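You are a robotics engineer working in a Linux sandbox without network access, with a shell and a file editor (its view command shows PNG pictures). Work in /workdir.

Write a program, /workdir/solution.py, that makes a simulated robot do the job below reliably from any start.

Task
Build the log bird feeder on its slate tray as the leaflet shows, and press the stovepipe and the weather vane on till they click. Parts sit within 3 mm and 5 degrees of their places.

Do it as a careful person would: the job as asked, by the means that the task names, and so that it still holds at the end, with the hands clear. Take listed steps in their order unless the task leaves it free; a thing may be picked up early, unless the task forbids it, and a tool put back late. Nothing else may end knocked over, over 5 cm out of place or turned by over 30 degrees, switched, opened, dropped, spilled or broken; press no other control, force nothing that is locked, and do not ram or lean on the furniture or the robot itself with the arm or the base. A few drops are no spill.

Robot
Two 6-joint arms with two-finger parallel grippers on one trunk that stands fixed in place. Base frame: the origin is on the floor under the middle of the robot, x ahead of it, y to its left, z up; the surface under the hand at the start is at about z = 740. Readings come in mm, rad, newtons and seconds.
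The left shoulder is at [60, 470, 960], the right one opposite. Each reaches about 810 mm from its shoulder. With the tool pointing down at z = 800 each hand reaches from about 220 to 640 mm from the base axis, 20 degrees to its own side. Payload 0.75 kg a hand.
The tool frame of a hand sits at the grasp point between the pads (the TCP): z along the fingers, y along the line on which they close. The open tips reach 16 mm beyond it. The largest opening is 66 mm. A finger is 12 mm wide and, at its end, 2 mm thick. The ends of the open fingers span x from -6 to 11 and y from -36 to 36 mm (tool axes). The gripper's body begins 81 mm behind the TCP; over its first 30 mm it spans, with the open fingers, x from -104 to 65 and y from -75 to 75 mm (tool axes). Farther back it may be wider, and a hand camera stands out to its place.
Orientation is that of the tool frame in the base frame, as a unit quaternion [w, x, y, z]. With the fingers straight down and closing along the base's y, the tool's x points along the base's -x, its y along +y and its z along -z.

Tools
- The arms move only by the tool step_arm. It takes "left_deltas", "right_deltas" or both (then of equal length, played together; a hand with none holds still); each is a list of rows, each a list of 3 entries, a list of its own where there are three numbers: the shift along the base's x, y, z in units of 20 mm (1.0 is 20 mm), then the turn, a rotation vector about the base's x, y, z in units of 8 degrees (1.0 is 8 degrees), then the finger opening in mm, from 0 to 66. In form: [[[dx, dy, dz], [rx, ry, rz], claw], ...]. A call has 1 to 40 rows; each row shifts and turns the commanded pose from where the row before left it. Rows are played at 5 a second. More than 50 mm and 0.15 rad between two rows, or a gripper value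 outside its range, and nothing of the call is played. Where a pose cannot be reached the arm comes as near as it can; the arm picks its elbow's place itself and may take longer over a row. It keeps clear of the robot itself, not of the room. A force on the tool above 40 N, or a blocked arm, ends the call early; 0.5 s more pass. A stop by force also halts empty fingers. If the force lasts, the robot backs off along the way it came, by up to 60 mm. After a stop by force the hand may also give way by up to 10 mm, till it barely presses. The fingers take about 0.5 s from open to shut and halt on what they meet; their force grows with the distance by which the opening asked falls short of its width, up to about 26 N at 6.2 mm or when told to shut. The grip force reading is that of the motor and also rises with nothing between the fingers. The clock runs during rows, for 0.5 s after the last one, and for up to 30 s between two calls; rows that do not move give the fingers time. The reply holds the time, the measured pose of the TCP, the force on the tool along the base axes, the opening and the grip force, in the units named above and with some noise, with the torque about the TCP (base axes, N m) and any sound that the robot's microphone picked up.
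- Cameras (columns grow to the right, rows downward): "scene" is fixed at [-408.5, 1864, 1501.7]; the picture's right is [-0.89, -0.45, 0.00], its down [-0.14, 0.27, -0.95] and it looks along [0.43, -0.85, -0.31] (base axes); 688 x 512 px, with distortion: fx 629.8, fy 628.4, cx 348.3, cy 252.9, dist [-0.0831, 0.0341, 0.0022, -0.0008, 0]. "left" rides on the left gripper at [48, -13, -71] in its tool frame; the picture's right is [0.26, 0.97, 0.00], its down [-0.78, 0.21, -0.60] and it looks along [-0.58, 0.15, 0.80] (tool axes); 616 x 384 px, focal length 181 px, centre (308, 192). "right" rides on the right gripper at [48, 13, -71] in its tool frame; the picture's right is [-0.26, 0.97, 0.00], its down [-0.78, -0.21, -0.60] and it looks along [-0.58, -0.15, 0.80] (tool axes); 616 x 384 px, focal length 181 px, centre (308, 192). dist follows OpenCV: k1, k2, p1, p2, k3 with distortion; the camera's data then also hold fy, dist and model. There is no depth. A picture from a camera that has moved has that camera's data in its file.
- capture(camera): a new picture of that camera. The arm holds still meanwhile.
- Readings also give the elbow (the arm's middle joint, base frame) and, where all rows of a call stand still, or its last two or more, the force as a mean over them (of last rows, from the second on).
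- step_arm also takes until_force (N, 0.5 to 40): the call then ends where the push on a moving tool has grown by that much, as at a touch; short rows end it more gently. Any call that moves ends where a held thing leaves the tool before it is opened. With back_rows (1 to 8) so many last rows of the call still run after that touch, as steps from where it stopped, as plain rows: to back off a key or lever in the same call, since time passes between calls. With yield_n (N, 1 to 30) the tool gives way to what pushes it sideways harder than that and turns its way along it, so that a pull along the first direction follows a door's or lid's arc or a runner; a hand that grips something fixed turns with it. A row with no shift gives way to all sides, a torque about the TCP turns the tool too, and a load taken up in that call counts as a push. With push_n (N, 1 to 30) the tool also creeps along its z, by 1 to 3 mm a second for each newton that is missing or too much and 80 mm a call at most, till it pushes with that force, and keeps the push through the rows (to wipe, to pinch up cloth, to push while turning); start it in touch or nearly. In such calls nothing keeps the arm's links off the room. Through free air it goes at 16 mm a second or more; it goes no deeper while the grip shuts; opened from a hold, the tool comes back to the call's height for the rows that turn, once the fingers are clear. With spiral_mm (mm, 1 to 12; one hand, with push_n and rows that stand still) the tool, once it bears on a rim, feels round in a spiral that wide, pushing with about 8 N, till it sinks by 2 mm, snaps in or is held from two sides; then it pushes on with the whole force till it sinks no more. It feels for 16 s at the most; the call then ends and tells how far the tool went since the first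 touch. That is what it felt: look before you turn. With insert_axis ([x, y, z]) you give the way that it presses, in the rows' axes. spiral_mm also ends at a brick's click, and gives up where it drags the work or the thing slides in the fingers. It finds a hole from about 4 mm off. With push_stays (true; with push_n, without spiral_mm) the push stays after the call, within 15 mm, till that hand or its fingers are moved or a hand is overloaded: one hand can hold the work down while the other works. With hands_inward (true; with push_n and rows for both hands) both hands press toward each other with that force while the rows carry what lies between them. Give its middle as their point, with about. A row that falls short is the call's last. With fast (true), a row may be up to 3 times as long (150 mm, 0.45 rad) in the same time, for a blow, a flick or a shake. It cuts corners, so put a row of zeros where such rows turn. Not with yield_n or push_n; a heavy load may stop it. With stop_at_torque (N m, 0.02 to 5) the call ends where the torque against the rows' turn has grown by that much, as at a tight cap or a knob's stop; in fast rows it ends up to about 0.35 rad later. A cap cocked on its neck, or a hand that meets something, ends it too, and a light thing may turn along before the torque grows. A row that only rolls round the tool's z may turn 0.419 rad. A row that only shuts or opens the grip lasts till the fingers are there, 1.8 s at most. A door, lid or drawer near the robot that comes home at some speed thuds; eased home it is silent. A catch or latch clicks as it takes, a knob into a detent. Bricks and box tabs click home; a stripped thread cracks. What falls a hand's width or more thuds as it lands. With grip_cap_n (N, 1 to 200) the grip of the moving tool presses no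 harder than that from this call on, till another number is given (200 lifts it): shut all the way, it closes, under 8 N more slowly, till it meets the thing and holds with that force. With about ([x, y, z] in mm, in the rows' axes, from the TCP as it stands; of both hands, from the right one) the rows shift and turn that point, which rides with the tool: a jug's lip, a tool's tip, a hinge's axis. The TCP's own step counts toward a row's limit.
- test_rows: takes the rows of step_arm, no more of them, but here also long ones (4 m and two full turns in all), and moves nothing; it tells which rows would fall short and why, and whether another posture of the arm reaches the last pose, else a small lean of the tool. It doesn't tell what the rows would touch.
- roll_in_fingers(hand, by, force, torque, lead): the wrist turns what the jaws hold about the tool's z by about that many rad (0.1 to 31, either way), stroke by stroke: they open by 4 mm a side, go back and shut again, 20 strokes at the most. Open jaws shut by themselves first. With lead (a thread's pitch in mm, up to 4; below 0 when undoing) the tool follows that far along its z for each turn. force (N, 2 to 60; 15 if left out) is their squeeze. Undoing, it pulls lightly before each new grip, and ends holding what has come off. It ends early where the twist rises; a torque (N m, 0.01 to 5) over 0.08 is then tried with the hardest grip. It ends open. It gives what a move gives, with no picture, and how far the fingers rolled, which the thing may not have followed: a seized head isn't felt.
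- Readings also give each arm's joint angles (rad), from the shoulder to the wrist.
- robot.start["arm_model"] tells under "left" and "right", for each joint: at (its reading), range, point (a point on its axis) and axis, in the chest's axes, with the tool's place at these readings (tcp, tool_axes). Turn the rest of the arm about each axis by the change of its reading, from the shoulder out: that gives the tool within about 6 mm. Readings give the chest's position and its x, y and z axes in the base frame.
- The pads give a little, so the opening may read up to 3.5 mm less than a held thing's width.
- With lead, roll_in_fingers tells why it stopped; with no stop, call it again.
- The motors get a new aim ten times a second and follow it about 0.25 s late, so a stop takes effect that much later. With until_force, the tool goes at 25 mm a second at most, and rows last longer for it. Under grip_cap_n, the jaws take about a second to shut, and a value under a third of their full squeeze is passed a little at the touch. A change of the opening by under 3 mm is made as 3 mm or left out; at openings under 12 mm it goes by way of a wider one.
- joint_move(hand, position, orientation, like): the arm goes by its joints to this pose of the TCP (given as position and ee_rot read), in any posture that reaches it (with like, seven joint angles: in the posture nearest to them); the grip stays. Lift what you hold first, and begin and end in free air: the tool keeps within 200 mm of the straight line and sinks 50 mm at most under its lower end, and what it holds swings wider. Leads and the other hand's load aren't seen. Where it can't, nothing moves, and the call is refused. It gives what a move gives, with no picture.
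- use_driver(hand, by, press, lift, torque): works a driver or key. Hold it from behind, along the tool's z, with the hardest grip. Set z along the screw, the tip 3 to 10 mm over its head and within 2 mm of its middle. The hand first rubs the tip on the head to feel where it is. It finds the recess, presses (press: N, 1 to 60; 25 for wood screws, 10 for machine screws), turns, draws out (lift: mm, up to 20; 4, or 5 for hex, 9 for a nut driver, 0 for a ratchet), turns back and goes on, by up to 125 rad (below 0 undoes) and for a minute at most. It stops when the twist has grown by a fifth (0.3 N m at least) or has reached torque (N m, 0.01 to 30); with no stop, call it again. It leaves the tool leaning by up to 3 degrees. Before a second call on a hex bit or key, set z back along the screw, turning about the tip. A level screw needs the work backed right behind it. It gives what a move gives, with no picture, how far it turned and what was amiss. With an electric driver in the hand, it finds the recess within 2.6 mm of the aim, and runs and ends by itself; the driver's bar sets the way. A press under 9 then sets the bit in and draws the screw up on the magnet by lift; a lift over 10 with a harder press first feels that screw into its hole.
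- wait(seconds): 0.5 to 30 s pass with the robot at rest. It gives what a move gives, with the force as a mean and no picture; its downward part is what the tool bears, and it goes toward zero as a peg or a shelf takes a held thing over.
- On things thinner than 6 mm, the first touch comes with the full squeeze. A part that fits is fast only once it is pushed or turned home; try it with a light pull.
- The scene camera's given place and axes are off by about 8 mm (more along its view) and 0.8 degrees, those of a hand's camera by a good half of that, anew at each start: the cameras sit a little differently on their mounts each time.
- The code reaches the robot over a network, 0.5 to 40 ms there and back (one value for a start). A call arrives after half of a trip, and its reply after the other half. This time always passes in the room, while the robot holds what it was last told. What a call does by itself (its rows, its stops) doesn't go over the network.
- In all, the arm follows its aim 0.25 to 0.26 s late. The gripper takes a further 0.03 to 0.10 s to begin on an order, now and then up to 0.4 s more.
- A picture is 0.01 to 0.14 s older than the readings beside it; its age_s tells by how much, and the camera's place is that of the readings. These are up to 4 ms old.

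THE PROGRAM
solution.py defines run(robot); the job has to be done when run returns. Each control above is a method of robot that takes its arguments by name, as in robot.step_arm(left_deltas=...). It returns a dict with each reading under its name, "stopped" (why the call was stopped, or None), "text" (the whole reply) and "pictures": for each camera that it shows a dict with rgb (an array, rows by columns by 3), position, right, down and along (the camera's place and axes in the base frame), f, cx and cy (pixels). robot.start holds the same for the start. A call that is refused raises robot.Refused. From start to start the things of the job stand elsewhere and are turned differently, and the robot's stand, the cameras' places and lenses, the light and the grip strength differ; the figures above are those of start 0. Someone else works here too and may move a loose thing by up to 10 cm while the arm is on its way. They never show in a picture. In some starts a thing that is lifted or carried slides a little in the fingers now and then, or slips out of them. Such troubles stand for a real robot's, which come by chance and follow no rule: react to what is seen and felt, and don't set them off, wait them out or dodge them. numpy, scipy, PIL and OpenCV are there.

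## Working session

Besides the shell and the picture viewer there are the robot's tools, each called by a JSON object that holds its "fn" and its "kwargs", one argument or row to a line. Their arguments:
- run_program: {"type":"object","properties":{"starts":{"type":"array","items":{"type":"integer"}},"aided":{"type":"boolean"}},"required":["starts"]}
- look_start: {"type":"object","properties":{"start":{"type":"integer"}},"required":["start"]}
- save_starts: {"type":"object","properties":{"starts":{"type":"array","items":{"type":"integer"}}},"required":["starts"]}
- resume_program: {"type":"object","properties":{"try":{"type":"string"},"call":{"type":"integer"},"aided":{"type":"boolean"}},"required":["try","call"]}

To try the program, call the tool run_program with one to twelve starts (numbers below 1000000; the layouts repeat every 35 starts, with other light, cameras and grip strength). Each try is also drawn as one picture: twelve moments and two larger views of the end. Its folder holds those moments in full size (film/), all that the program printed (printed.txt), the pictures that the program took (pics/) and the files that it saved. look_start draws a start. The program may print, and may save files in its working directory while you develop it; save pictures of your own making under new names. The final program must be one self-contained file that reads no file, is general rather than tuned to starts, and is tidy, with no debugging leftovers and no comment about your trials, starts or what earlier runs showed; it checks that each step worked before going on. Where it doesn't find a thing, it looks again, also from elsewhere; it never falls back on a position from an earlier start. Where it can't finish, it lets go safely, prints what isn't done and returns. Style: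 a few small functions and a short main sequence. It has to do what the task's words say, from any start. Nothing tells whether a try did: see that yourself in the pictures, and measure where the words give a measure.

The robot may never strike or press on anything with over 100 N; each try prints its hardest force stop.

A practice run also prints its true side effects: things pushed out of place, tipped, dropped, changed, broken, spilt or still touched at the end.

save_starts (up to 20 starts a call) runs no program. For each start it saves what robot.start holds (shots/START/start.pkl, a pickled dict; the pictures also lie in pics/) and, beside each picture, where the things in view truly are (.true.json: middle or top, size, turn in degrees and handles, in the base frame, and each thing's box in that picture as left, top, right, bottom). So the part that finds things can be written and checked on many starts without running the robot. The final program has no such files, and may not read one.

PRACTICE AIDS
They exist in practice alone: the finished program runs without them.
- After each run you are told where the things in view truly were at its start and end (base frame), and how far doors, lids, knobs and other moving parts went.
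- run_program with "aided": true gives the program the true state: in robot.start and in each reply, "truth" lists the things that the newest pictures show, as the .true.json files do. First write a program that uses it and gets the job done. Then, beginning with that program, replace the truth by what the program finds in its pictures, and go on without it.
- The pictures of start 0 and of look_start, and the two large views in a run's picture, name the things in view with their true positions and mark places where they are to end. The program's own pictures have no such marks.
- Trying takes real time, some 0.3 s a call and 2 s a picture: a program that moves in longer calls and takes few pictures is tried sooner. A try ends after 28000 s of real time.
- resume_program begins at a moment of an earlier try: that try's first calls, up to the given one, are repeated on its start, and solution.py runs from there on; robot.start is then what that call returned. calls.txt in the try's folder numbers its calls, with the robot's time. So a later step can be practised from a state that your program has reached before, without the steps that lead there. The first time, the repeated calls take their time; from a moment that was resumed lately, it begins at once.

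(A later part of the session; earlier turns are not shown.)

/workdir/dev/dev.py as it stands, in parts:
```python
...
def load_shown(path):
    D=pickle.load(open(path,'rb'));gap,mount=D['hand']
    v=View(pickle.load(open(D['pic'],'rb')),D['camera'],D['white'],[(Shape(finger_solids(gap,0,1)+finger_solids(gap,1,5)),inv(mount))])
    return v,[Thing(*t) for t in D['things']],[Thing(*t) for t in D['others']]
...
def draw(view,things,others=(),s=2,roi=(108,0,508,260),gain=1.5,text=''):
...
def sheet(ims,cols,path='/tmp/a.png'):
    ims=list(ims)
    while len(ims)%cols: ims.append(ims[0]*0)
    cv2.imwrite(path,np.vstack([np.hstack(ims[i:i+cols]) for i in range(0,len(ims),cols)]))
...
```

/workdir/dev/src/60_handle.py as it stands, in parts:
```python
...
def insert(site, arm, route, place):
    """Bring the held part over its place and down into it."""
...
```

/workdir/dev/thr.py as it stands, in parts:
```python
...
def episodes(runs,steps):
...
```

```bash
cd /workdir; cat dev/src/30_arm.py dev/src/20_vision.py; cat dev/thr.py; python dev/thr.py 043 044
```

```text
# ---------------------------------------------------------------- the arms

SIGN = {'left': 1, 'right': -1}
UPPER_ARM, FOREARM, HAND, CRANK = 305.84, 300.0, 199.72, 0.19607
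FINGER = [(16, -0.8, 9.2, 0.1, 1.6), (-20, -13.5, 16.5, 3.4, 17), (-43, -21, 25.5, 5.3, 29),
          (-53, -23, 29, 6, 30), (-65, -23, 27, 6, 30), (-81, -23, 21, 6, 25)]
TIPS = np.array([4.0, 0, 16])
BODY = [(both(28), both(76), -112, -74), ((-105, -35), both(42), -135, -81), ((40, 66), both(32), -111, -66)]
BALLS = np.array([(0, 45, -80, 55), (0, -45, -80, 55), (0, 30, -20, 43), (0, -30, -20, 43), (-85, 0, -105, 52),
                  (35, 0, -95, 52), (0, 0, -150, 62)])  # around the hand: middle and radius
TRUNK_FRONT, TRUNK_TOP = 160, 820
STIFFNESS = np.array([220, 220, 230, 80, 80, 20])  # N m / rad
LIMITS = np.array([(-1.7, -0.9, 0.5, -2.9, 0.3, -2.9), (1.7, 1.21, 2.6, 2.9, 2.1, 2.9)])


def finger_solids(gap, first, last):
    """Both fingers between two of their sections, each given as z and its ranges in x and y."""
    points = np.vstack([box((x0, x1), (y0, y1), (z,)) for z, x0, x1, y0, y1 in FINGER[first:last + 1]])
    return [('finger', (points + (0, gap / 2, 0)) * (1, side, 1)) for side in (1, -1)]


@cache
def hand_points(gap):
    """Points on the hand, and for each the margin that it needs."""
    depths, *ranges = np.transpose(FINGER)
    groups = [(lattice(both(25), both(30), (-235, -160), 40), 3)]
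    for z, side in product((16, 10, 3, -4, -12, -20, -31, -43, -55, -68), (1, -1)):
        x0, x1, y0, y1 = (np.interp(-z, -depths, column) for column in ranges)
        margin = (z < -10) + (z < -40)
        groups.append((lattice((x0, x1), (y0 + gap / 2, y1 + gap / 2), (z, z), 8 + 7 * margin) * (1, side, 1), margin))
    for x, y, back, front in BODY:
        groups += [(lattice(x, y, (front, front), 15), 2), (lattice(x, y, (back, back), 40), 3)]
    return np.vstack([points for points, _ in groups]), np.concatenate([[margin] * len(points) for points, margin in groups])


class Relief:
    """The heights of things over the table, to keep the hands clear of them."""

    def __init__(self, things):
        self.levels = np.full((len(UPWARD), len(GRID[0]), len(GRID[1])), TABLE, np.float32)
        self.levels[:, GRID[0] < TRUNK_FRONT + 30] = TRUNK_TOP - 10
        for window, heights in (thing.stamp for thing in things):
            np.maximum(self.levels[window], heights, out=self.levels[window])
        self.levels += np.float32(UPWARD)[:, None, None]

    def dip(self, frames, points, margins):
        """How deep points that ride on each of the frames reach into the relief."""
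        frames = frames[..., :3, :].astype(np.float32)
        x, y, z = np.moveaxis(frames[..., :3] @ np.float32(points.T) + frames[..., 3:], -2, 0)
        rows, columns = (((c - float(axis[0] - 1)) / 2).astype(int).clip(0, len(axis) - 1) for axis, c in zip(GRID, (x, y)))
        return (self.levels[np.minimum(margins, len(UPWARD) - 1), rows, columns] - z).max(axis=-1)

    def free(self, frames, name):
        """Whether the table is bare under and around a part in each of the frames."""
        shadows = frames.copy()
        shadows[..., 2, :] = 0, 0, 0, TABLE + UPWARD[3] + 1
        return self.dip(shadows, SHAPES[name].filling, 3) < 0


def nominal_mount(side):
    k = -SIGN[side]
    axes = [[-0.2562 * k, 0.9666, 0], [-0.776, -0.2055 * k, -0.5964], [-0.5765, -0.153 * k, 0.8027]]
    return pose((48.1, 12.8 * k, -71), Rotation.from_matrix(np.transpose(axes)).as_matrix())


def camera_pose(picture):
    axes = np.transpose([picture['right'], picture['down'], picture['along']])
    return pose(picture['position'], Rotation.from_matrix(axes).as_matrix())


def table_colour(picture):
    """The colour that the table has in this camera's pictures."""
    view = View(picture, camera_pose(picture), None)
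    pixels = np.stack(np.meshgrid(np.arange(0, 616, 3), np.arange(0, 135, 3)), axis=-1)
    x, y, _ = np.moveaxis(view.on_level(pixels, TABLE), -1, 0)
    colours = view.colours(pixels)[(x > 290) & (x < 600) & (abs(y) < 450)]
    warmth = np.log(colours[:, 0] + 4) - np.log(colours[:, 2] + 4)
    return np.median(colours[(abs(warmth - 0.28) < 0.2) & (colours[:, 1] > np.percentile(colours[:, 1], 40))], axis=0)


def shoulder(side):
    return np.array([60.0, 470 * SIGN[side], 960])


def forward(side, q):
    upper = turn(Z * q[0]) @ turn(Y * (q[1] + CRANK))
    fore = turn(Z * q[0]) @ turn(Y * (q[1] + q[2]))
    hand = fore @ turn(Z * q[3]) @ turn(Y * q[4]) @ turn(Z * q[5])
    return pose(shoulder(side) + UPPER_ARM * upper[:, 2] + FOREARM * fore[:, 2] + HAND * hand[:, 2], hand)


def inverse(side, tools):
    """The joint angles for one or many tool poses; the arm is stretched where they are too far."""
    x, y, z = np.moveaxis(tools[..., :3, 3] - HAND * tools[..., :3, 2] - shoulder(side), -1, 0)
    bend = np.arccos(((x * x + y * y + z * z - UPPER_ARM ** 2 - FOREARM ** 2) / (2 * UPPER_ARM * FOREARM)).clip(-1, 1))
    waist = np.arctan2(y, x)
    lift = np.arctan2(np.hypot(x, y), z) - np.arctan2(FOREARM * np.sin(bend), UPPER_ARM + FOREARM * np.cos(bend))
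    fore = Rotation.from_euler('ZY', np.stack([waist, lift + bend], axis=-1).reshape(-1, 2)).as_matrix()
    wrist = fore.reshape(*waist.shape, 3, 3).swapaxes(-1, -2) @ tools[..., :3, :3]
    return np.stack([waist, lift - CRANK, bend + CRANK, np.arctan2(wrist[..., 1, 2], wrist[..., 0, 2]),
                     np.arccos(wrist[..., 2, 2].clip(-1, 1)), np.arctan2(wrist[..., 2, 1], -wrist[..., 2, 0])], axis=-1)


def friction(q):
    """How far each joint sags from its command, and the half width of its dead band."""
    load = 7.2 * np.sin(q[1] + CRANK) + 4.0 * np.sin(q[1] + q[2])
    return np.array([0, 3.2 * load, 5, 0, 1, 0]) / 1000, np.array([3, 10 + 1.5 * load, 5.5, 2.5, 3, 3.5]) / 1000


class Setback(Exception):
    """A step went wrong; the job goes on from what is seen next."""


class Failure(Exception):
    """The job cannot go on."""


class Arm:
    """One arm with its camera. Its poses are true ones: those of the readings plus the joints' offsets."""

    def __init__(self, robot, side):
        self.robot, self.side, self.picture = robot, side, robot.start['pictures'][side]
        self.offsets, self.mount, self.white = np.zeros(6), nominal_mount(side), table_colour(self.picture)
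        self.opening, self.clicked, self.knocks = 66.0, False, 0
        self.note(robot.start)
        self.aim, self.slack, self.astray, self.parked, self.load = self.read, np.zeros(6), True, False, None

    def listen(self, reply):
        self.clicked |= any(sound in str(reply.get('heard')) for sound in ('snap', 'click'))
        return reply

    def note(self, reply):
        self.reply, self.gap = self.listen(reply), reply[self.side + '_finger_gap']
        rotation = Rotation.from_quat(np.roll(reply[self.side + '_ee_rot'], -1)).as_matrix()
        self.read = inverse(self.side, pose(reply[self.side + '_position'], rotation))

    @property
    def tool(self):
        return forward(self.side, self.read + self.offsets)

    def joints(self, tools):
        """The readings at which the tool truly has these poses."""
        return inverse(self.side, tools) - self.offsets

    @property
    def held(self):
        return self.load.at(self.tool @ self.load.frame)

    def bringing(self, frames):
        """The tool poses that bring the load to these frames."""
        return frames @ inv(self.load.frame)

    def strain(self, tools):
        """0 where the joints are far from their limits and the hand from the trunk, 1 at a limit, infinite beyond."""
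        q = self.joints(tools)
        x, _, z = np.moveaxis(tools[..., :3, :3] @ BALLS[:, :3].T + tools[..., :3, 3:], -2, 0)
        clear = np.hypot((x - TRUNK_FRONT).clip(0), (z - TRUNK_TOP).clip(0)) - BALLS[:, 3]
        wrist = norm(tools[..., :2, 3] - HAND * tools[..., :2, 2], axis=-1)
        room = np.min([np.minimum(q - LIMITS[0], LIMITS[1] - q).min(axis=-1) / 0.3, clear.min(axis=-1) / 20, wrist / 30 - 5], axis=0)
        return np.where(room < 0, np.inf, (1 - room).clip(0) ** 2)

    def viewpoint(self, target, distance, roll=0, lean=0, swerve=0):
        """A tool pose from which the camera sees a point, leaning outward no more than the reach needs."""
        bearing = np.degrees(np.arctan2(*(target - shoulder(self.side))[1::-1])) + swerve
        for lean in range(lean, 65, 4):
            rotation = spin(Z, bearing) @ spin(Y, -lean) @ DOWNWARD @ spin(Z, roll)
            tool = pose(target - rotation @ (self.mount[:3, 3] + distance * np.array([-0.2, 0, 0.98])), rotation)
            if self.strain(tool) < 1:
                return tool
        return None

    def play(self, aims, opening=None, rests=1, **options):
        """Send joint aims as rows."""
        self.opening = self.opening if opening is None else opening
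        aims = [self.aim, *aims]
        aims += aims[-1:] * rests
        rows = []
        for start, end in zip(aims, aims[1:]):
            first, last = forward(self.side, start), forward(self.side, end)
            count = int(max(norm(last[:3, 3] - first[:3, 3]) / 40, norm(turn_vector(last[:3, :3] @ first[:3, :3].T)) / 0.13)) + 1
            poses = [forward(self.side, q) for q in np.linspace(start, end, count + 1)]
            rows += [[((b[:3, 3] - a[:3, 3]) / 20).tolist(), (np.degrees(turn_vector(b[:3, :3] @ a[:3, :3].T)) / 8).tolist(),
                      float(self.opening)] for a, b in zip(poses, poses[1:])]
        for first in range(0, len(rows), 40):
            self.note(self.robot.step_arm(**{self.side + '_deltas': rows[first:first + 40]}, **options))
            if self.reply['stopped'] or any('out of reach' in key for key in self.reply):
                self.aim, self.astray = self.read - friction(self.read)[0], True
                self.knocks += 'force' in str(self.reply['stopped'])
                if self.knocks > 5:
                    raise Failure(f'the {self.side} hand keeps running into something')
                raise Setback(self.reply['stopped'] or 'a pose was out of reach')
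        self.aim = aims[-1]

    def follow(self, path, **options):
        """Take the joints along a path of readings, leading each by its sag and its dead band."""
        aims, last = [], self.read.copy()
        for q in path:
            moving = abs(q - last) > 0.0015
            self.slack[moving], last[moving] = np.sign(q - last)[moving], q[moving]
            sag, band = friction(q)
            aims.append(q - sag + self.slack * band)
        self.play(aims, **options)

    def resync(self):
        """Make the robot's commanded pose known again; for use in free air."""
        self.aim, self.astray = self.read - friction(self.read)[0], False
        tool = forward(self.side, self.aim)
        self.note(self.robot.joint_move(hand=self.side, position=tool[:3, 3].tolist(),
                                        orientation=np.roll(Rotation.from_matrix(tool[:3, :3]).as_quat(), 1).tolist()))

    def swing(self, goal, relief, **options):
        """Move nearly straight in joint space, rising as far as it takes to pass over everything."""
        if self.astray:
            self.resync()
        if self.load and (depth := relief.dip(self.held.frame, self.load.shape.filling, 1)) > 0:
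            self.glide(raised(self.tool, depth + 10), step=5, rests=2)
        start, end, self.parked = self.read, self.joints(goal), False
        count = int(max(norm(goal[:3, 3] - self.tool[:3, 3]) / 25, abs(end - start).max() / 0.12)) + 2
        tools = np.array([forward(self.side, q + self.offsets) for q in np.linspace(start, end, count)])
        points, margins = hand_points(round(self.gap))
        lift = relief.dip(tools, points, margins + 3)
        if self.load:
            lift = np.maximum(lift, relief.dip(tools @ self.load.frame, self.load.shape.filling, 4))
        lift = maximum_filter1d(lift.clip(0), 3)
        tools[:, 2, 3] += np.minimum(np.maximum.accumulate(lift), np.maximum.accumulate(lift[::-1])[::-1])
        wrist = tools[:, :3, 3] - HAND * tools[:, :3, 2] - shoulder(self.side)
        excess = 1 - np.sqrt(597 ** 2 - wrist[:, 2:] ** 2) / norm(wrist[:, :2], axis=1, keepdims=True)
        tools[:, :2, 3] -= wrist[:, :2] * excess.clip(0)
        self.glide(*tools, goal, step=30, rests=2, **options)

    def glide(self, *goals, step=12, **options):
        """Move the tool in straight lines, by about step millimetres a row."""
        poses = [self.tool]
        for goal in goals:
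            poses += list(between(poses[-1], goal, step))
        self.follow(self.joints(np.array(poses[1:])), **options)

    def settle(self, goal, tolerance=(1.2, 1.2, 2.0)):
        """Work off what the joints' friction has left of the way to a pose, without bearing on what is below."""
        lead = np.zeros(3)
        for _ in range(3):
            error = goal[:3, 3] - self.tool[:3, 3]
            dbg('      settle', error, self.reply[self.side + '_force'][2])
            if self.reply[self.side + '_force'][2] > 12:
                goal, lead[2], error[2] = raised(goal, 0.5 - error[2]), 0, 0
            elif np.all(abs(error) < tolerance):
                break
            lead += 0.5 * error
            self.follow([self.joints(shifted(goal, lead))])

    def push(self, tool, force):
        """Bear down with the fingertips at a pose, leading each joint by the twist that its share of the force takes."""
        q = self.joints(tool)
        heights = [moved(forward(self.side, q + step), TIPS)[2] for step in np.vstack([np.zeros(6), np.eye(6) / 1000])]
        torques, (sag, band) = force * (heights[0] - np.array(heights[1:])), friction(q)
        self.slack = np.tanh(torques / STIFFNESS / band * 4)
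        self.play([q - sag + self.slack * band + torques / STIFFNESS], rests=3)

    def grip(self, opening, **options):
        self.play([], opening, rests=4, **options)

    def look(self):
        self.picture = self.listen(self.robot.capture(camera=self.side))['pictures'][self.side]
        self.read = inverse(self.side, camera_pose(self.picture) @ inv(nominal_mount(self.side)))
        fingers = Shape(finger_solids(self.gap, 0, 1) + finger_solids(self.gap, 1, 5))
        return View(self.picture, self.tool @ self.mount, self.white, [(fingers, inv(self.mount))])

    def park(self, relief):
        if not self.parked:
            self.swing(pose((300, 440 * SIGN[self.side], 1020), DOWNWARD), relief)
            self.parked = True
# ---------------------------------------------------------------- seeing

class View:
    """One picture of a hand camera, with the camera's pose as far as it is known."""

    def __init__(self, picture, camera, white, hand=()):
        self.rgb = cv2.GaussianBlur(picture['rgb'].astype(np.float32), (0, 0), 0.6)
        self.camera, self.white, self.hand = camera, white, hand
        self.focal, self.centre = picture['f'], np.array([picture['cx'], picture['cy']]) - 0.5

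    def pixels(self, points):
        local = moved(inv(self.camera), points)
        return self.centre + self.focal * local[..., :2] / np.maximum(local[..., 2:], 1.0)

    def rays(self, pixels):
        flat = (pixels - self.centre) / self.focal
        return np.concatenate([flat, np.ones_like(flat[..., :1])], axis=-1) @ self.camera[:3, :3].T

    def on_level(self, pixels, height):
        rays, eye = self.rays(pixels), self.camera[:3, 3]
        return eye + rays * (height - eye[2]) / np.minimum(rays[..., 2:], -1e-3)

    def inside(self, pixels, margin=3):
        return np.all((pixels > margin) & (pixels < np.array(self.rgb.shape[1::-1]) - 1 - margin), axis=-1)

    def colours(self, pixels):
        return cv2.remap(self.rgb, pixels.astype(np.float32), None, cv2.INTER_CUBIC, borderMode=cv2.BORDER_REPLICATE)

    def likeness(self, colours, material):
        """From 0 to 1: how well colours suit a material, judged against the table's colour."""
        red, green, blue = np.moveaxis(np.log((np.maximum(colours, 0) + 4) / (self.white + 4)), -1, 0)
        seen = np.stack([red - green, blue - green, green], axis=-1)
        beyond = np.maximum(PALETTE[material, :, 0] - seen, seen - PALETTE[material, :, 1]).clip(0)
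        return np.exp(-0.5 * np.sum((beyond / (0.05, 0.05, 0.2)) ** 2, axis=-1))

    @cached_property
    def layers(self):
        """The likeness of every pixel to every material, in hundredths; -1 where the hand or the picture's rim is."""
        height, width = self.rgb.shape[:2]
        layers = np.stack([self.likeness(self.rgb, material).astype(np.float32) for material in MATERIAL.values()])
        green, table = self.rgb[..., 1].clip(0, 255), layers[MATERIAL['table']]
        window = 2 * int(25 * self.focal / (self.camera[2, 3] - TABLE)) + 1
        around = np.maximum(cv2.medianBlur(green.astype(np.uint8), window),
                            cv2.blur(green * table, (window, window)) / cv2.blur(table, (window, window)).clip(0.6))
        brightness = np.log((green + 4) / (around + 4))
        layers[MATERIAL['birch']] *= (brightness / 0.1 - 0.5).clip(0, 1)
        layers[MATERIAL['iron']] *= (-brightness / 0.25 - 0.8).clip(0, 1)
        coarse = np.stack(np.meshgrid(np.arange(2, width, 4), np.arange(2, height, 4)), axis=-1)
        hand = np.isfinite(self.cast(coarse.reshape(-1, 2), [])[0]).reshape(coarse.shape[:2]).astype(np.uint8)
        layers[:, cv2.resize(cv2.dilate(hand, np.ones((3, 3))), (width, height)) > 0] = -1
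        layers[:, [0, -1]] = layers[:, :, [0, -1]] = -1
        return (100 * layers).astype(np.int8).reshape(len(layers), -1)

    def suits(self, materials, cells):
        return self.layers[materials, cells] * np.float32(0.01)

    def cells(self, points):
        """Where points are seen, as indices into the layers."""
        height, width = self.rgb.shape[:2]
        x, y, z = (self.camera[:3, :3].T @ (points - self.camera[:3, 3]).reshape(-1, 3).T).astype(np.float32)
        scale = np.float32(self.focal) / np.maximum(z, 1)
        columns, rows = (x * scale + float(self.centre[0] + 0.5)).clip(0, width - 1), (y * scale + float(self.centre[1] + 0.5)).clip(0, height - 1)
        return (rows.astype(int) * width + columns.astype(int)).reshape(points.shape[:-1])

    def cast(self, pixels, things, hand=True):
        """For each pixel: the depth, material and index of the first of the things (or the hand) on its ray."""
        rays, eye = self.rays(pixels), self.camera[:3, 3]
        depth, material, which = np.full(len(rays), np.inf), np.zeros(len(rays), int), np.full(len(rays), -1)
        for index, (shape, frame) in enumerate([*things, *((s, self.camera @ f) for s, f in self.hand if hand)]):
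            there, stuff = shape.hit((eye - frame[:3, 3]) @ frame[:3, :3], rays @ frame[:3, :3])
            nearer = there < depth
            depth[nearer], material[nearer], which[nearer] = there[nearer], stuff[nearer], index
        return depth, material, which


def outline(view, shape, frame, spacing):
    """Points on the silhouettes of a shape's solids, with their outward normals in the picture and materials."""
    eye = moved(inv(frame), view.camera[:3, 3])
    ends = shape.corners[shape.ends]
    facing = np.einsum('ijk,ik->ij', shape.sides, eye - ends[:, 0]) > 0
    edges = np.flatnonzero(facing[:, 0] != facing[:, 1])
    length = norm(np.diff(view.pixels(moved(frame, ends[edges])), axis=1)[:, 0], axis=1)
    count = np.ceil(length.clip(0.1, 400) / spacing).astype(int)
    share = ((np.arange(count.sum()) - np.repeat(np.cumsum(count) - count, count) + 0.5) / np.repeat(count, count))[:, None]
    weight = np.repeat(np.minimum(length / count / spacing, 1), count)
    edges = np.repeat(edges, count)
    start, end, owner = ends[edges, 0], ends[edges, 1], shape.owners[edges]
    across = np.cross(start - eye, end - eye)
    across *= -np.sign(np.sum(across * (shape.middles[owner] - eye), axis=1, keepdims=True))
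    normals = unit((across @ frame[:3, :3].T @ view.camera[:3, :3])[:, :2])
    return moved(frame, start + share * (end - start)), normals, shape.materials[owner], weight, shape.ends[edges], share


def visible_edges(view, things, others, spacing):
    """The outline points of things at which the picture should show a change of material."""
    parts = [outline(view, shape, frame, spacing) for shape, frame in things]
    owner = np.repeat(np.arange(len(parts)), [len(part[0]) for part in parts])
    points, normals, inner, weight, ends, share = (np.concatenate(column) for column in zip(*parts))
    pixels, distance = view.pixels(points), moved(inv(view.camera), points)[:, 2]
    keep = view.inside(pixels) & (distance > 15)
    points, normals, inner, weight, owner, pixels, distance, ends, share = (
        array[keep] for array in (points, normals, inner, weight, owner, pixels, distance, ends, share))
    probes = np.concatenate([pixels + normals * step for step in (-1.0, 0.15, 2.0)])
    depth, material, which = (array.reshape(3, -1) for array in view.cast(probes, [*things, *others]))
    outer = material[2]
    keep = (which[0] == owner) & (material[0] == inner) & (depth[1] > distance - 0.8) & (material[1] == outer)
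    keep &= (outer != inner) & (outer != MATERIAL['finger'])
    return points[keep], normals[keep], inner[keep], outer[keep], weight[keep], owner[keep], ends[keep], share[keep]


def edge_strengths(view, pixels, normals, inner, outer, reach):
    """Along each normal: where the picture has edges, and how well each suits the two materials."""
    steps = np.arange(-reach - 2.0, reach + 2.1, 0.5)
    line = pixels[:, None] + normals[:, None] * steps[:, None]
    along = normals[:, None, ::-1] * (1, -1)
    colours = (view.colours(line + 0.7 * along) + view.colours(line - 0.7 * along)) / 2
    slope = norm(colours[:, 2:] - colours[:, :-2], axis=2)
    before, here, after = slope[:, 2:-4], slope[:, 3:-3], slope[:, 4:-2]
    peak = (here > before) & (here >= after)
    offsets = steps[4:-4] + np.where(peak, 0.25 * (after - before) / (2 * here - before - after + 1e-6), 0)
    within, without = colours[:, 1:-7], colours[:, 7:-1]
    suits = view.likeness(within, inner[:, None]) * (0.25 + 0.75 * view.likeness(without, outer[:, None]))
    contrast = (here / (norm(colours[:, 4:-4], axis=2) + 50)) ** 2
    dark = np.isin(inner, [MATERIAL[name] for name in ('black', 'iron', 'finger')])
    expected = np.where(dark & (outer == MATERIAL['table']), 0.3, 0.05)[:, None]
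    return offsets, peak * suits * contrast / (contrast + expected ** 2)


def align(view, things, others, pivot, spread, reaches=(8, 4, 2, 2), spacing=3.0):
    """Move things as one body till their outlines lie on the picture's edges.

    The motion is about the frame pivot; spread gives its expected size along and about that frame's axes
    (mm, degrees). A seventh unknown is by how many pixels blur widens the outline. Returns the motion and
    the share of the outline that was found, with all its directions counting alike and holes counting extra.
    """
    stiffness = np.diag(1 / np.concatenate([spread[:3], np.radians(spread[3:]), [0.4]]) ** 2)
    twist, motion = np.zeros(7), np.eye(4)
    for reach in reaches:
        points, normals, inner, outer, weight, *_ = visible_edges(
            view, [(shape, motion @ frame) for shape, frame in things], others, spacing * (1 + (reach > 4)))
        if len(points) < 8:
            return motion, 0.0
        pixels, local = view.pixels(points), moved(inv(motion @ pivot), points)
        offsets, strength = edge_strengths(view, pixels, normals, inner, outer, reach)
        rows = np.arange(len(points))
        for width in np.geomspace(reach, max(reach / 5, 0.7), 6):
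            seen = moved(inv(view.camera) @ motion @ pivot, local)
            error = offsets - twist[6] - np.sum((view.pixels(moved(motion @ pivot, local)) - pixels) * normals, axis=1)[:, None]
            trust = strength / (1 + (error / width) ** 2) ** 2
            best = trust.argmax(axis=1)
            error, trust = error[rows, best], trust[rows, best] * weight
            pull = np.column_stack([normals, -np.sum(normals * seen[:, :2], axis=1) / seen[:, 2]])
            pull = pull * view.focal / seen[:, 2:] @ view.camera[:3, :3].T @ pivot[:3, :3]
            jacobian = np.hstack([pull, np.cross(local @ turn(twist[3:6]).T, pull), np.ones((len(pull), 1))])
            weighted = jacobian.T * trust / width ** 2
            twist += np.linalg.solve(weighted @ jacobian + stiffness, weighted @ error - stiffness @ twist)
            motion = pivot @ pose(twist[:3], turn(twist[3:6])) @ inv(pivot)
    rarity = weight / (10 * (normals @ normals.T - 0.9).clip(0) @ weight + 3)
    found, rim = (strength[rows, best] > 0.12) & (abs(error) < 1.2), inner == MATERIAL['hole']
    return motion, np.average(found, weights=rarity) + 0.15 * found[rim].sum() / (rim.sum() + 3)
import sys; sys.path.insert(0,'/workdir/dev')
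from dev import *
import re
def vec(l,k=0): return np.array(re.findall(r'\[([^\]]*)\]',l)[k].split(),float)
def episodes(runs,steps):
    for d in sorted(sum([glob.glob(f'/workdir/runs/{r}_*') for r in runs],[])):
        if not os.path.exists(d+'/dbg.txt'): continue
        F=sorted(glob.glob(d+'/shown/*_sight.pkl'));FL=sorted(glob.glob(d+'/shown/*_load.pkl'));k=-1;kl=-1;step=-1;cur=[];n=0;z=[]
        for l in open(d+'/dbg.txt'):
            if l.startswith('STEP'): step=int(l.split()[1]);cur=[];n=0;z=[]
            if l.startswith('    load'): kl+=1
            if l.startswith('    sight'): k+=1;cur.append((F[k],FL[kl],float(l.split()[1]),n))
            if l.startswith('      thread '): n+=1;z.append(vec(l,1))
            if l.startswith(('    gap','  SETBACK')):
                if n and step in steps: yield d,step,cur,n,z,None
                cur=[];n=0;z=[]
            if l.startswith('    threaded') and n:
                if step in steps: yield d,step,cur,n,z,vec(l)
                cur=[];n=0;z=[]
if __name__=='__main__':
  for st in (17,18):
    for d,step,cur,n,z,t in episodes(sys.argv[1:],(st,)):
        D=pickle.load(open(cur[-1][0],'rb'));tool=D['camera']@inv(D['hand'][1]);cam=D['camera']
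        if n>3 or t is None or norm(t[:2])>2.5: print(d[14:],step,'n',n,'toolz',tool[:3,2].round(1),'sights',[c[2] for c in cur][:4],'z %.1f'%np.median([e[2] for e in z[:-1]] or [0]),'last',z[-1],'thr',None if t is None else t[:3])
    print(st,np.bincount([e[3] for e in episodes(sys.argv[1:],(st,))]))
043_start2001 17 n 4 toolz [ 0.8  0.2 -0.6] sights [1.04, 0.98, 0.92, 0.93] z -3.2 last [ 3.  -1.3 -4.5] thr [ 1.4 -0.2 -4.3]
043_start2003 17 n 10 toolz [ 0.   0.8 -0.5] sights [0.47, 0.49, 0.36, 0.53] z -2.2 last [ 3.4  2.1 -8.6] thr [ 1.7 -1.9 -8.7]
043_start2004 17 n 7 toolz [ 0.8 -0.  -0.7] sights [0.74, 0.67, 0.76, 0.61] z -1.9 last [ 3.  -1.6 -9.1] thr [ 3.  -1.5 -9.2]
043_start2024 17 n 17 toolz [ 0.7  0.2 -0.7] sights [0.77, 0.88, 0.71, 0.52] z -1.8 last [-5.7 -2.8 -6.3] thr [-8.  -0.6 -6.7]
043_start2024 17 n 4 toolz [ 0.7  0.2 -0.7] sights [0.8, 0.75, 0.74, 0.55] z -1.6 last [ 2.7 -0.2 -8.9] thr [ 3.3  0.8 -9.9]
044_start3009 17 n 23 toolz [ 0.8 -0.  -0.6] sights [0.71, 0.68, 0.66, 0.53] z -2.3 last [ 1.8 -5.4 -8.4] thr [-3.  -3.1 -8.2]
044_start3020 17 n 10 toolz [ 0.7  0.  -0.7] sights [0.67, 0.78, 0.64, 0.75] z -1.9 last [ 1.2  0.1 -9.1] thr [ 1.2 -0.1 -8.4]
044_start3021 17 n 6 toolz [ 0.7  0.2 -0.7] sights [0.69, 0.79, 0.79, 0.57] z -1.3 last [-3.7 -1.2 -7.6] thr [-3.4  0.3 -7.7]
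044_start3022 17 n 7 toolz [ 0.7  0.2 -0.7] sights [0.65, 0.64, 0.61, 0.58] z -2.0 last [ 4.6  2.1 -7.9] thr [ 4.9  0.8 -8. ]
044_start3022 17 n 1 toolz [ 0.7  0.2 -0.7] sights [0.69, 0.67, 0.58] z 0.0 last [ 3.1  1.5 -6.6] thr [ 3.4  0.7 -6.6]
044_start3024 17 n 11 toolz [ 0.7 -0.  -0.7] sights [0.71, 0.55, 0.58, 0.78] z -2.1 last [-4.2  0.1 -6. ] thr [ 0.1 -1.7 -6. ]
17 [0 2 5 0 2 0 1 2 0 0 2 1 0 0 0 0 0 1 0 0 0 0 0 1]
043_start2003 18 n 9 toolz [ 0.  -0.4 -0.9] sights [0.91, 0.89, 0.84, 0.81] z -1.8 last [-1.4 -0.5 -8.9] thr [-0.8 -1.3 -8.4]
043_start2031 18 n 1 toolz [ 0.1  0.4 -0.9] sights [0.88, 0.8, 0.66] z 0.0 last [-2.6 -0.2 -5.4] thr [-0.1  2.6 -5.4]
044_start3012 18 n 5 toolz [-0.   0.6 -0.8] sights [0.9, 0.77, 0.86, 0.74] z -1.8 last [-2.   0.7 -7.3] thr [ 2.   1.3 -7.6]
18 [0 9 1 2 0 1 0 0 0 1]
```

```bash
cd /workdir; cat dev/dev.py | head -120; cat dev/sh.py; cat dev/src/10_geometry.py | sed -n 1,136p
```

```text
import pickle,sys,glob,time,builtins,os
for _f in sorted(glob.glob('/workdir/dev/src/*.py')): exec(compile(open(_f).read(),_f,'exec'))
np.set_printoptions(precision=2,suppress=True,linewidth=220)
LOG=[]
COUNT=[0];SHOWN=[0]
def _s(x):
    if isinstance(x,np.ndarray): return '['+' '.join('%.1f'%v for v in x.ravel())+']'
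    if isinstance(x,(float,np.floating)): return '%.2f'%x
    if isinstance(x,(list,tuple)): return '('+' '.join(map(_s,x))+')'
    return str(x)
def dbg(*a):
    with open('dbg.txt','a') as f: builtins.print(*map(_s,a),file=f)
def show(text,view,things,others=()):
    if not os.path.exists('dbg.txt') or os.getcwd()=='/workdir': return
    os.makedirs('shown',exist_ok=True);SHOWN[0]+=1;tag=f'{COUNT[0]:04d}_{text.split()[0]}'
    cv2.imwrite(f'shown/{tag}.jpg',draw(view,things,others,s=1.25,roi=(48,0,568,330),text=f'{COUNT[0]} {things[-1].name if things else ""} {text}'))
    pickle.dump(dict(pic=view.picture_file,camera=view.camera,white=view.white,hand=view.hand_args,things=[(t.name,t.frame) for t in things],others=[(t.name,t.frame) for t in others]),open(f'shown/{tag}.pkl','wb'))
class Counting:
    def __init__(s,robot): s.r=robot;s.start=robot.start;s.Refused=robot.Refused
    def __getattr__(s,k):
        f=getattr(s.r,k)
        def g(**kw):
            COUNT[0]+=1;r=f(**kw)
            odd=[f'{k}={v}' for k,v in r.items() if not k.startswith(('left_','right_','chest','stops so far','stopped in')) and k not in('time','text','pictures','truth','taken') and 'joints allow' not in k and 'head pan' not in k and v is not None]
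            if odd: dbg('      [%d]'%COUNT[0],' '.join(odd)[:300])
            if k=='capture':
                p=r['pictures'][kw['camera']];os.makedirs('raw',exist_ok=True);s.last=os.path.abspath(f'raw/{COUNT[0]:04d}.pkl');pickle.dump(p,open(s.last,'wb'))
            return r
        return g
_look=Arm.look
def _look2(self):
    v=_look(self);v.picture_file=self.robot.last;v.hand_args=(self.gap,self.mount)
    pickle.dump(dict(pic=v.picture_file,camera=v.camera,white=v.white,hand=v.hand_args,side=self.side,read=self.read,things=[],others=[]),open(v.picture_file[:-4]+'v.pkl','wb'));return v
Arm.look=_look2
def load_shown(path):
    D=pickle.load(open(path,'rb'));gap,mount=D['hand']
    v=View(pickle.load(open(D['pic'],'rb')),D['camera'],D['white'],[(Shape(finger_solids(gap,0,1)+finger_solids(gap,1,5)),inv(mount))])
    return v,[Thing(*t) for t in D['things']],[Thing(*t) for t in D['others']]
def save_state(site,k):
    T=lambda L:[(t.name,t.frame) for t in L]
    pickle.dump(dict(call=COUNT[0],k=k,arms=[{a:b for a,b in vars(A).items() if a not in('robot','reply','load','load_','picture')}|{'load_':A.load and (A.load.name,A.load.frame)} for A in site.arms],site={a:T(b) if a in('built','loose','lost') else b for a,b in vars(site).items() if a not in('arms','tried')}),open(f'state{k:02d}.pkl','wb'))
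def load_state(robot,path):
    D=pickle.load(open(path,'rb'));COUNT[0]=D['call'];arms=[]
    for d in D['arms']:
        A=Arm.__new__(Arm);vars(A).update(d);A.robot=robot;A.clicked=False;A.knocks=0;A.load=Thing(*d['load_']) if d.get('load_') else None;arms.append(A)
    site=Site(arms,np.eye(4))
    for a,b in D['site'].items(): setattr(site,a,[Thing(*t) for t in b] if a in('built','loose','lost') else b)
    return site,D['k']
def dev_run(robot,state=None,upto=19,hook=None):
    robot=Counting(robot);t0=time.time();c0=time.process_time()
    site,k0=load_state(robot,state) if state else (get_ready(robot),0)
    try:
        if hook:
            save_state(site,k0);exec(open(os.path.dirname(__file__)+'/hooks.py').read(),globals());globals()[hook](site)
        for k,step in list(enumerate(leaflet_steps()))[k0:upto]:
            save_state(site,k);dbg('STEP',k,step[0],'call',COUNT[0],'t',round(time.time()-t0),'cpu',round(time.process_time()-c0))
            install(site)
        save_state(site,upto);dbg('END call',COUNT[0],'t',round(time.time()-t0),'cpu',round(time.process_time()-c0))
    except (Failure,Setback,robot.Refused) as e: dbg('FAILURE',e);print('FAILURE',e)
    if upto==19 and len(site.built)==20:
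        for A in site.arms:
            v=site.look_at(A,moved(site.tray.frame,np.array([0,0,160.])),product((220,260,300),(0,),(35,20),(0,20,-20)))
            if v is not None and (tray:=site.sight(v,(0,0,160),[])) is not None:
                F=site.feeder(tray)
                for j in (-3,-2,-1):
                    O=[t for t in F if t is not F[j]];q,seen=measure(v,F[j],O);dbg('  final',seen.name,q,misfit(seen.frame,F[j].frame))
                show('final',v,[seen],O)
    withdraw(site)
def draw(view,things,others=(),s=2,roi=(108,0,508,260),gain=1.5,text=''):
    im=cv2.resize(np.clip(view.rgb[...,::-1]*gain,0,255).astype(np.uint8),None,fx=s,fy=s,interpolation=cv2.INTER_CUBIC)
    if things:
      points,normals,inner,outer,weight,*_=visible_edges(view,things,others,3.0)
      px=view.pixels(points)
      if len(px):
        off,st=edge_strengths(view,px,normals,inner,outer,2)
        good=((st>0.12)&(abs(off)<1.2)).any(1)
        for p,g in zip(px,good): cv2.circle(im,tuple(((p+.5)*s*16-8).astype(int)),14,(0,255,0) if g else (255,0,255),-1,cv2.LINE_AA,4)
    im=np.ascontiguousarray(im[int(roi[1]*s):int(roi[3]*s),int(roi[0]*s):int(roi[2]*s)][::-1,::-1]);cv2.putText(im,text,(5,18),0,.55,(0,255,255),1,cv2.LINE_AA);return im
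def sheet(ims,cols,path='/tmp/a.png'):
    ims=list(ims)
    while len(ims)%cols: ims.append(ims[0]*0)
    cv2.imwrite(path,np.vstack([np.hstack(ims[i:i+cols]) for i in range(0,len(ims),cols)]))
def white_of(p):
    v=View(p,camera_pose(p),None);px=np.stack(np.meshgrid(np.arange(0,616,3),np.arange(0,135,3)),-1)
    P=v.on_level(px,740);m=(P[...,0]>290)&(P[...,0]<600)&(abs(P[...,1])<450)
    c=v.colours(px)[m];ch=np.log(c[:,0]+4)-np.log(c[:,2]+4)
    k=(abs(ch-0.28)<0.2)&(c[:,1]>np.percentile(c[:,1],40))
    return np.median(c[k],0)
def diff(a,b):
    "a relative to b, world axes"
    return np.r_[a[:3,3]-b[:3,3],np.degrees(turn_vector(a[:3,:3]@b[:3,:3].T))]
def rel(a,b):
    d=inv(b)@a;return np.r_[d[:3,3],np.degrees(turn_vector(d[:3,:3]))]
def truth_things(T):
    return [(t['name'].replace('birch ',''),pose(t['centre'][:2]+[746 if 'perch' in t['name'] else 752],spin(Z,t['yaw']))) for t in T if 'roof' not in t['name']]
def all_truth(s):
    import json;T={}
    for f in glob.glob(f'/workdir/shots/{s%35}/pics/*.true.json'):
        for t in json.load(open(f))['things']: T[t['name'],tuple(t['centre'])]=t
    return truth_things(T.values())
def load_views(run,survey=True):
    D=pickle.load(open(f'/workdir/runs/{run}/log.pkl','rb'));V=[]
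    for l in D['log']:
        if survey is not None and bool(l.get('survey'))!=survey: continue
        off,mount,white=D['arms'][l['side']]
        fingers=Shape(finger_solids(l['gap'],0,1)+finger_solids(l['gap'],1,5))
        V.append(View(l['pic'],forward(l['side'],l['read']+off)@mount,white,[(fingers,inv(mount))]))
    return V,D['tray']
def survey_views(run):
    "the 14 survey views of a full run, and the tray"
    if os.path.exists(f'/workdir/runs/{run}/log.pkl'): return load_views(run)
    D=pickle.load(open(f'/workdir/runs/{run}/state00.pkl','rb'))
    fs=[f for f in sorted(glob.glob(f'/workdir/runs/{run}/raw/*v.pkl')) if int(f[-9:-5])<=D['call']]
    V=[load_shown(f)[0] for f in fs];return [v for v,f in zip(V,fs) if int(f[-9:-5])>35],D['site']['built'][0][1]
_play=Arm.play
TRACE=[]
def _play2(self,*a,**k):
    try: _play(self,*a,**k)
    finally:
        r=self.reply;TRACE.append(dict(call=COUNT[0],side=self.side,aim=self.aim.copy(),read=self.read.copy(),wrench=np.r_[r[self.side+'_force'],r[self.side+'_ft_torque']],gap=self.gap))
import sys,glob,cv2,numpy as np
run=glob.glob(f'/workdir/runs/{sys.argv[1]}')[0]
fs=[f for p in sys.argv[2:] for f in sorted(glob.glob(f'{run}/shown/*{p}*.jpg'))]
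ims=[cv2.imread(f) for f in fs];c=2 if len(ims)<=6 else 3
if c==3: ims=[cv2.resize(i,None,fx=.8,fy=.8,interpolation=cv2.INTER_AREA) for i in ims]
while len(ims)%c: ims.append(ims[0]*0)
cv2.imwrite('/tmp/a.png',np.vstack([np.hstack(ims[i:i+c]) for i in range(0,len(ims),c)]))
# ---------------------------------------------------------------- poses

X, Y, Z = np.eye(3)
DOWNWARD = np.diag([-1.0, 1.0, -1.0])


def pose(position=(0, 0, 0), rotation=np.eye(3)):
    result = np.eye(4)
    result[:3, :3], result[:3, 3] = rotation, position
    return result


def turn(vector):
    """The rotation matrix of a rotation vector."""
    return cv2.Rodrigues(np.array(vector, float))[0]


def spin(axis, degrees):
    return turn(axis * np.radians(degrees))


def turn_vector(rotation):
    return Rotation.from_matrix(rotation).as_rotvec()


def shifted(frame, offset):
    return pose(offset) @ frame


def raised(frame, height):
    return shifted(frame, (0, 0, height))


def moved(frame, points):
    return points @ frame[:3, :3].T + frame[:3, 3]


def unit(vectors):
    return vectors / (norm(vectors, axis=-1, keepdims=True) + 1e-12)


def between(start, end, step):
    """Poses on the straight way from start to end, about step millimetres apart; a radian counts as 150."""
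    shift, twist = end[:3, 3] - start[:3, 3], turn_vector(end[:3, :3] @ start[:3, :3].T)
    shares = np.linspace(0, 1, int(max(norm(shift), 150 * norm(twist)) / step) + 2)[1:]
    return np.array([pose(start[:3, 3] + share * shift, turn(share * twist) @ start[:3, :3]) for share in shares])


def misfit(frame, place):
    """How a frame lies off its place, along and about the place's axes, in millimetres and degrees."""
    relative = inv(place) @ frame
    return np.concatenate([relative[:3, 3], np.degrees(turn_vector(relative[:3, :3]))])


def heading(frame):
    """The direction of a frame's x axis on the table, in degrees."""
    return np.degrees(np.arctan2(frame[1, 0], frame[0, 0]))


# ---------------------------------------------------------------- shapes

class Shape:
    """A rigid thing made of convex solids, each given as (material, corner points)."""

    def __init__(self, solids):
        self.materials = np.array([MATERIAL[name] for name, _ in solids])
        self.corners = np.vstack([points for _, points in solids])
        self.middles = np.array([np.mean(points, axis=0) for _, points in solids])
        planes, ends, sides, owners, first = [], [], [], [], 0
        for index, (_, points) in enumerate(solids):
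            hull = ConvexHull(points)
            planes.append(np.unique(hull.equations.round(5) + 0.0, axis=0))
            normals = hull.equations[:, :3]
            for face, corner in np.argwhere(hull.neighbors > np.arange(len(normals))[:, None]):
                pair = normals[[face, hull.neighbors[face, corner]]]
                if pair[0] @ pair[1] < 0.9999:
                    ends.append(first + np.delete(hull.simplices[face], corner))
                    sides.append(pair)
                    owners.append(index)
            first += len(points)
        self.ends, self.sides, self.owners = np.array(ends), np.array(sides), np.array(owners)
        self.planes = np.vstack(planes).astype(np.float32)
        self.starts = np.cumsum([0] + [len(group) for group in planes[:-1]])
        self.low, self.high = self.corners.min(axis=0), self.corners.max(axis=0)
        self.filling = np.vstack([lattice(*zip(points.min(axis=0), points.max(axis=0)), 25) for _, points in solids])

    def hit(self, eye, rays):
        """How far along each ray from the eye the shape is met, and the material there."""
        depth, material = np.full(len(rays), np.inf), np.zeros(len(rays), int)
        with np.errstate(all='ignore'):
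            slabs = (np.array([self.low, self.high]) - eye)[:, None] / rays
            near = slabs.min(axis=0).max(axis=1) <= slabs.max(axis=0).min(axis=1)
            if near.any():
                slope = rays[near].astype(np.float32) @ self.planes[:, :3].T
                reach = -(self.planes @ np.append(eye, 1).astype(np.float32)) / slope
                enter = np.maximum.reduceat(np.where(slope < 0, reach, -np.inf), self.starts, axis=1)
                leave = np.minimum.reduceat(np.where(slope >= 0, reach, np.inf), self.starts, axis=1)
                enter[(enter > leave) | (enter < 0)] = np.inf
                depth[near], material[near] = enter.min(axis=1), self.materials[enter.argmin(axis=1)]
        return depth, material * np.isfinite(depth)


def box(x, y, z):
    return np.array([(a, b, c) for a in x for b in y for c in z], float)


def lattice(x, y, z, step):
    """Points about step apart that fill a box."""
    return box(*(np.linspace(low, high, int((high - low) / step + 1.7)) for low, high in (x, y, z)))


def both(half):
    return -half, half


def lathe(profile, x=0.0, y=0.0, sides=16):
    """The points of a solid of revolution about an upright axis, from (z, radius) pairs."""
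    angles = np.arange(sides) * 2 * np.pi / sides
    return np.array([(x + r * np.cos(a), y + r * np.sin(a), z) for z, r in profile for a in angles])


def rod(profile, squareness, sides=24):
    """The points of a rod along x with a rounded square section, from (x, half width) pairs."""
    angles = np.arange(sides) * 2 * np.pi / sides
    ring = np.column_stack([np.cos(angles), np.sin(angles)])
    ring /= norm(ring, squareness, axis=1, keepdims=True)
    return np.array([(x, *(half * point)) for x, half in profile for point in ring])


def plate(outline, thickness):
    """The points of a flat plate in the x-z plane."""
    return np.array([(x, y, z) for x, z in outline for y in both(thickness / 2)], float)


def disc(x, z, radius):
    return 'hole', lathe([(z - 0.05, radius), (z + 0.05, radius)], x)
```

```bash
cd /workdir; cat > /tmp/v1.py <<'E'
import sys; sys.path.insert(0,'/workdir/dev')
from thr import *
ims=[]
for d,step,cur,n,z,t in episodes(['044'],(17,)):
    if '3009' in d or '3024' in d:
        for c in (cur[0],cur[1]):
            v,T,O=load_shown(c[0])
            O2=[o for o in O if o.name!='pipe'];P=[o for o in O if o.name=='pipe']
            a=draw(v,T,O,s=3,roi=(190,40,430,240),text=d[-4:]+' '+c[0][-14:]);ims.append(a)
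sheet(ims[:4],2)
E
python /tmp/v1.py
```

```text
(no output)
```

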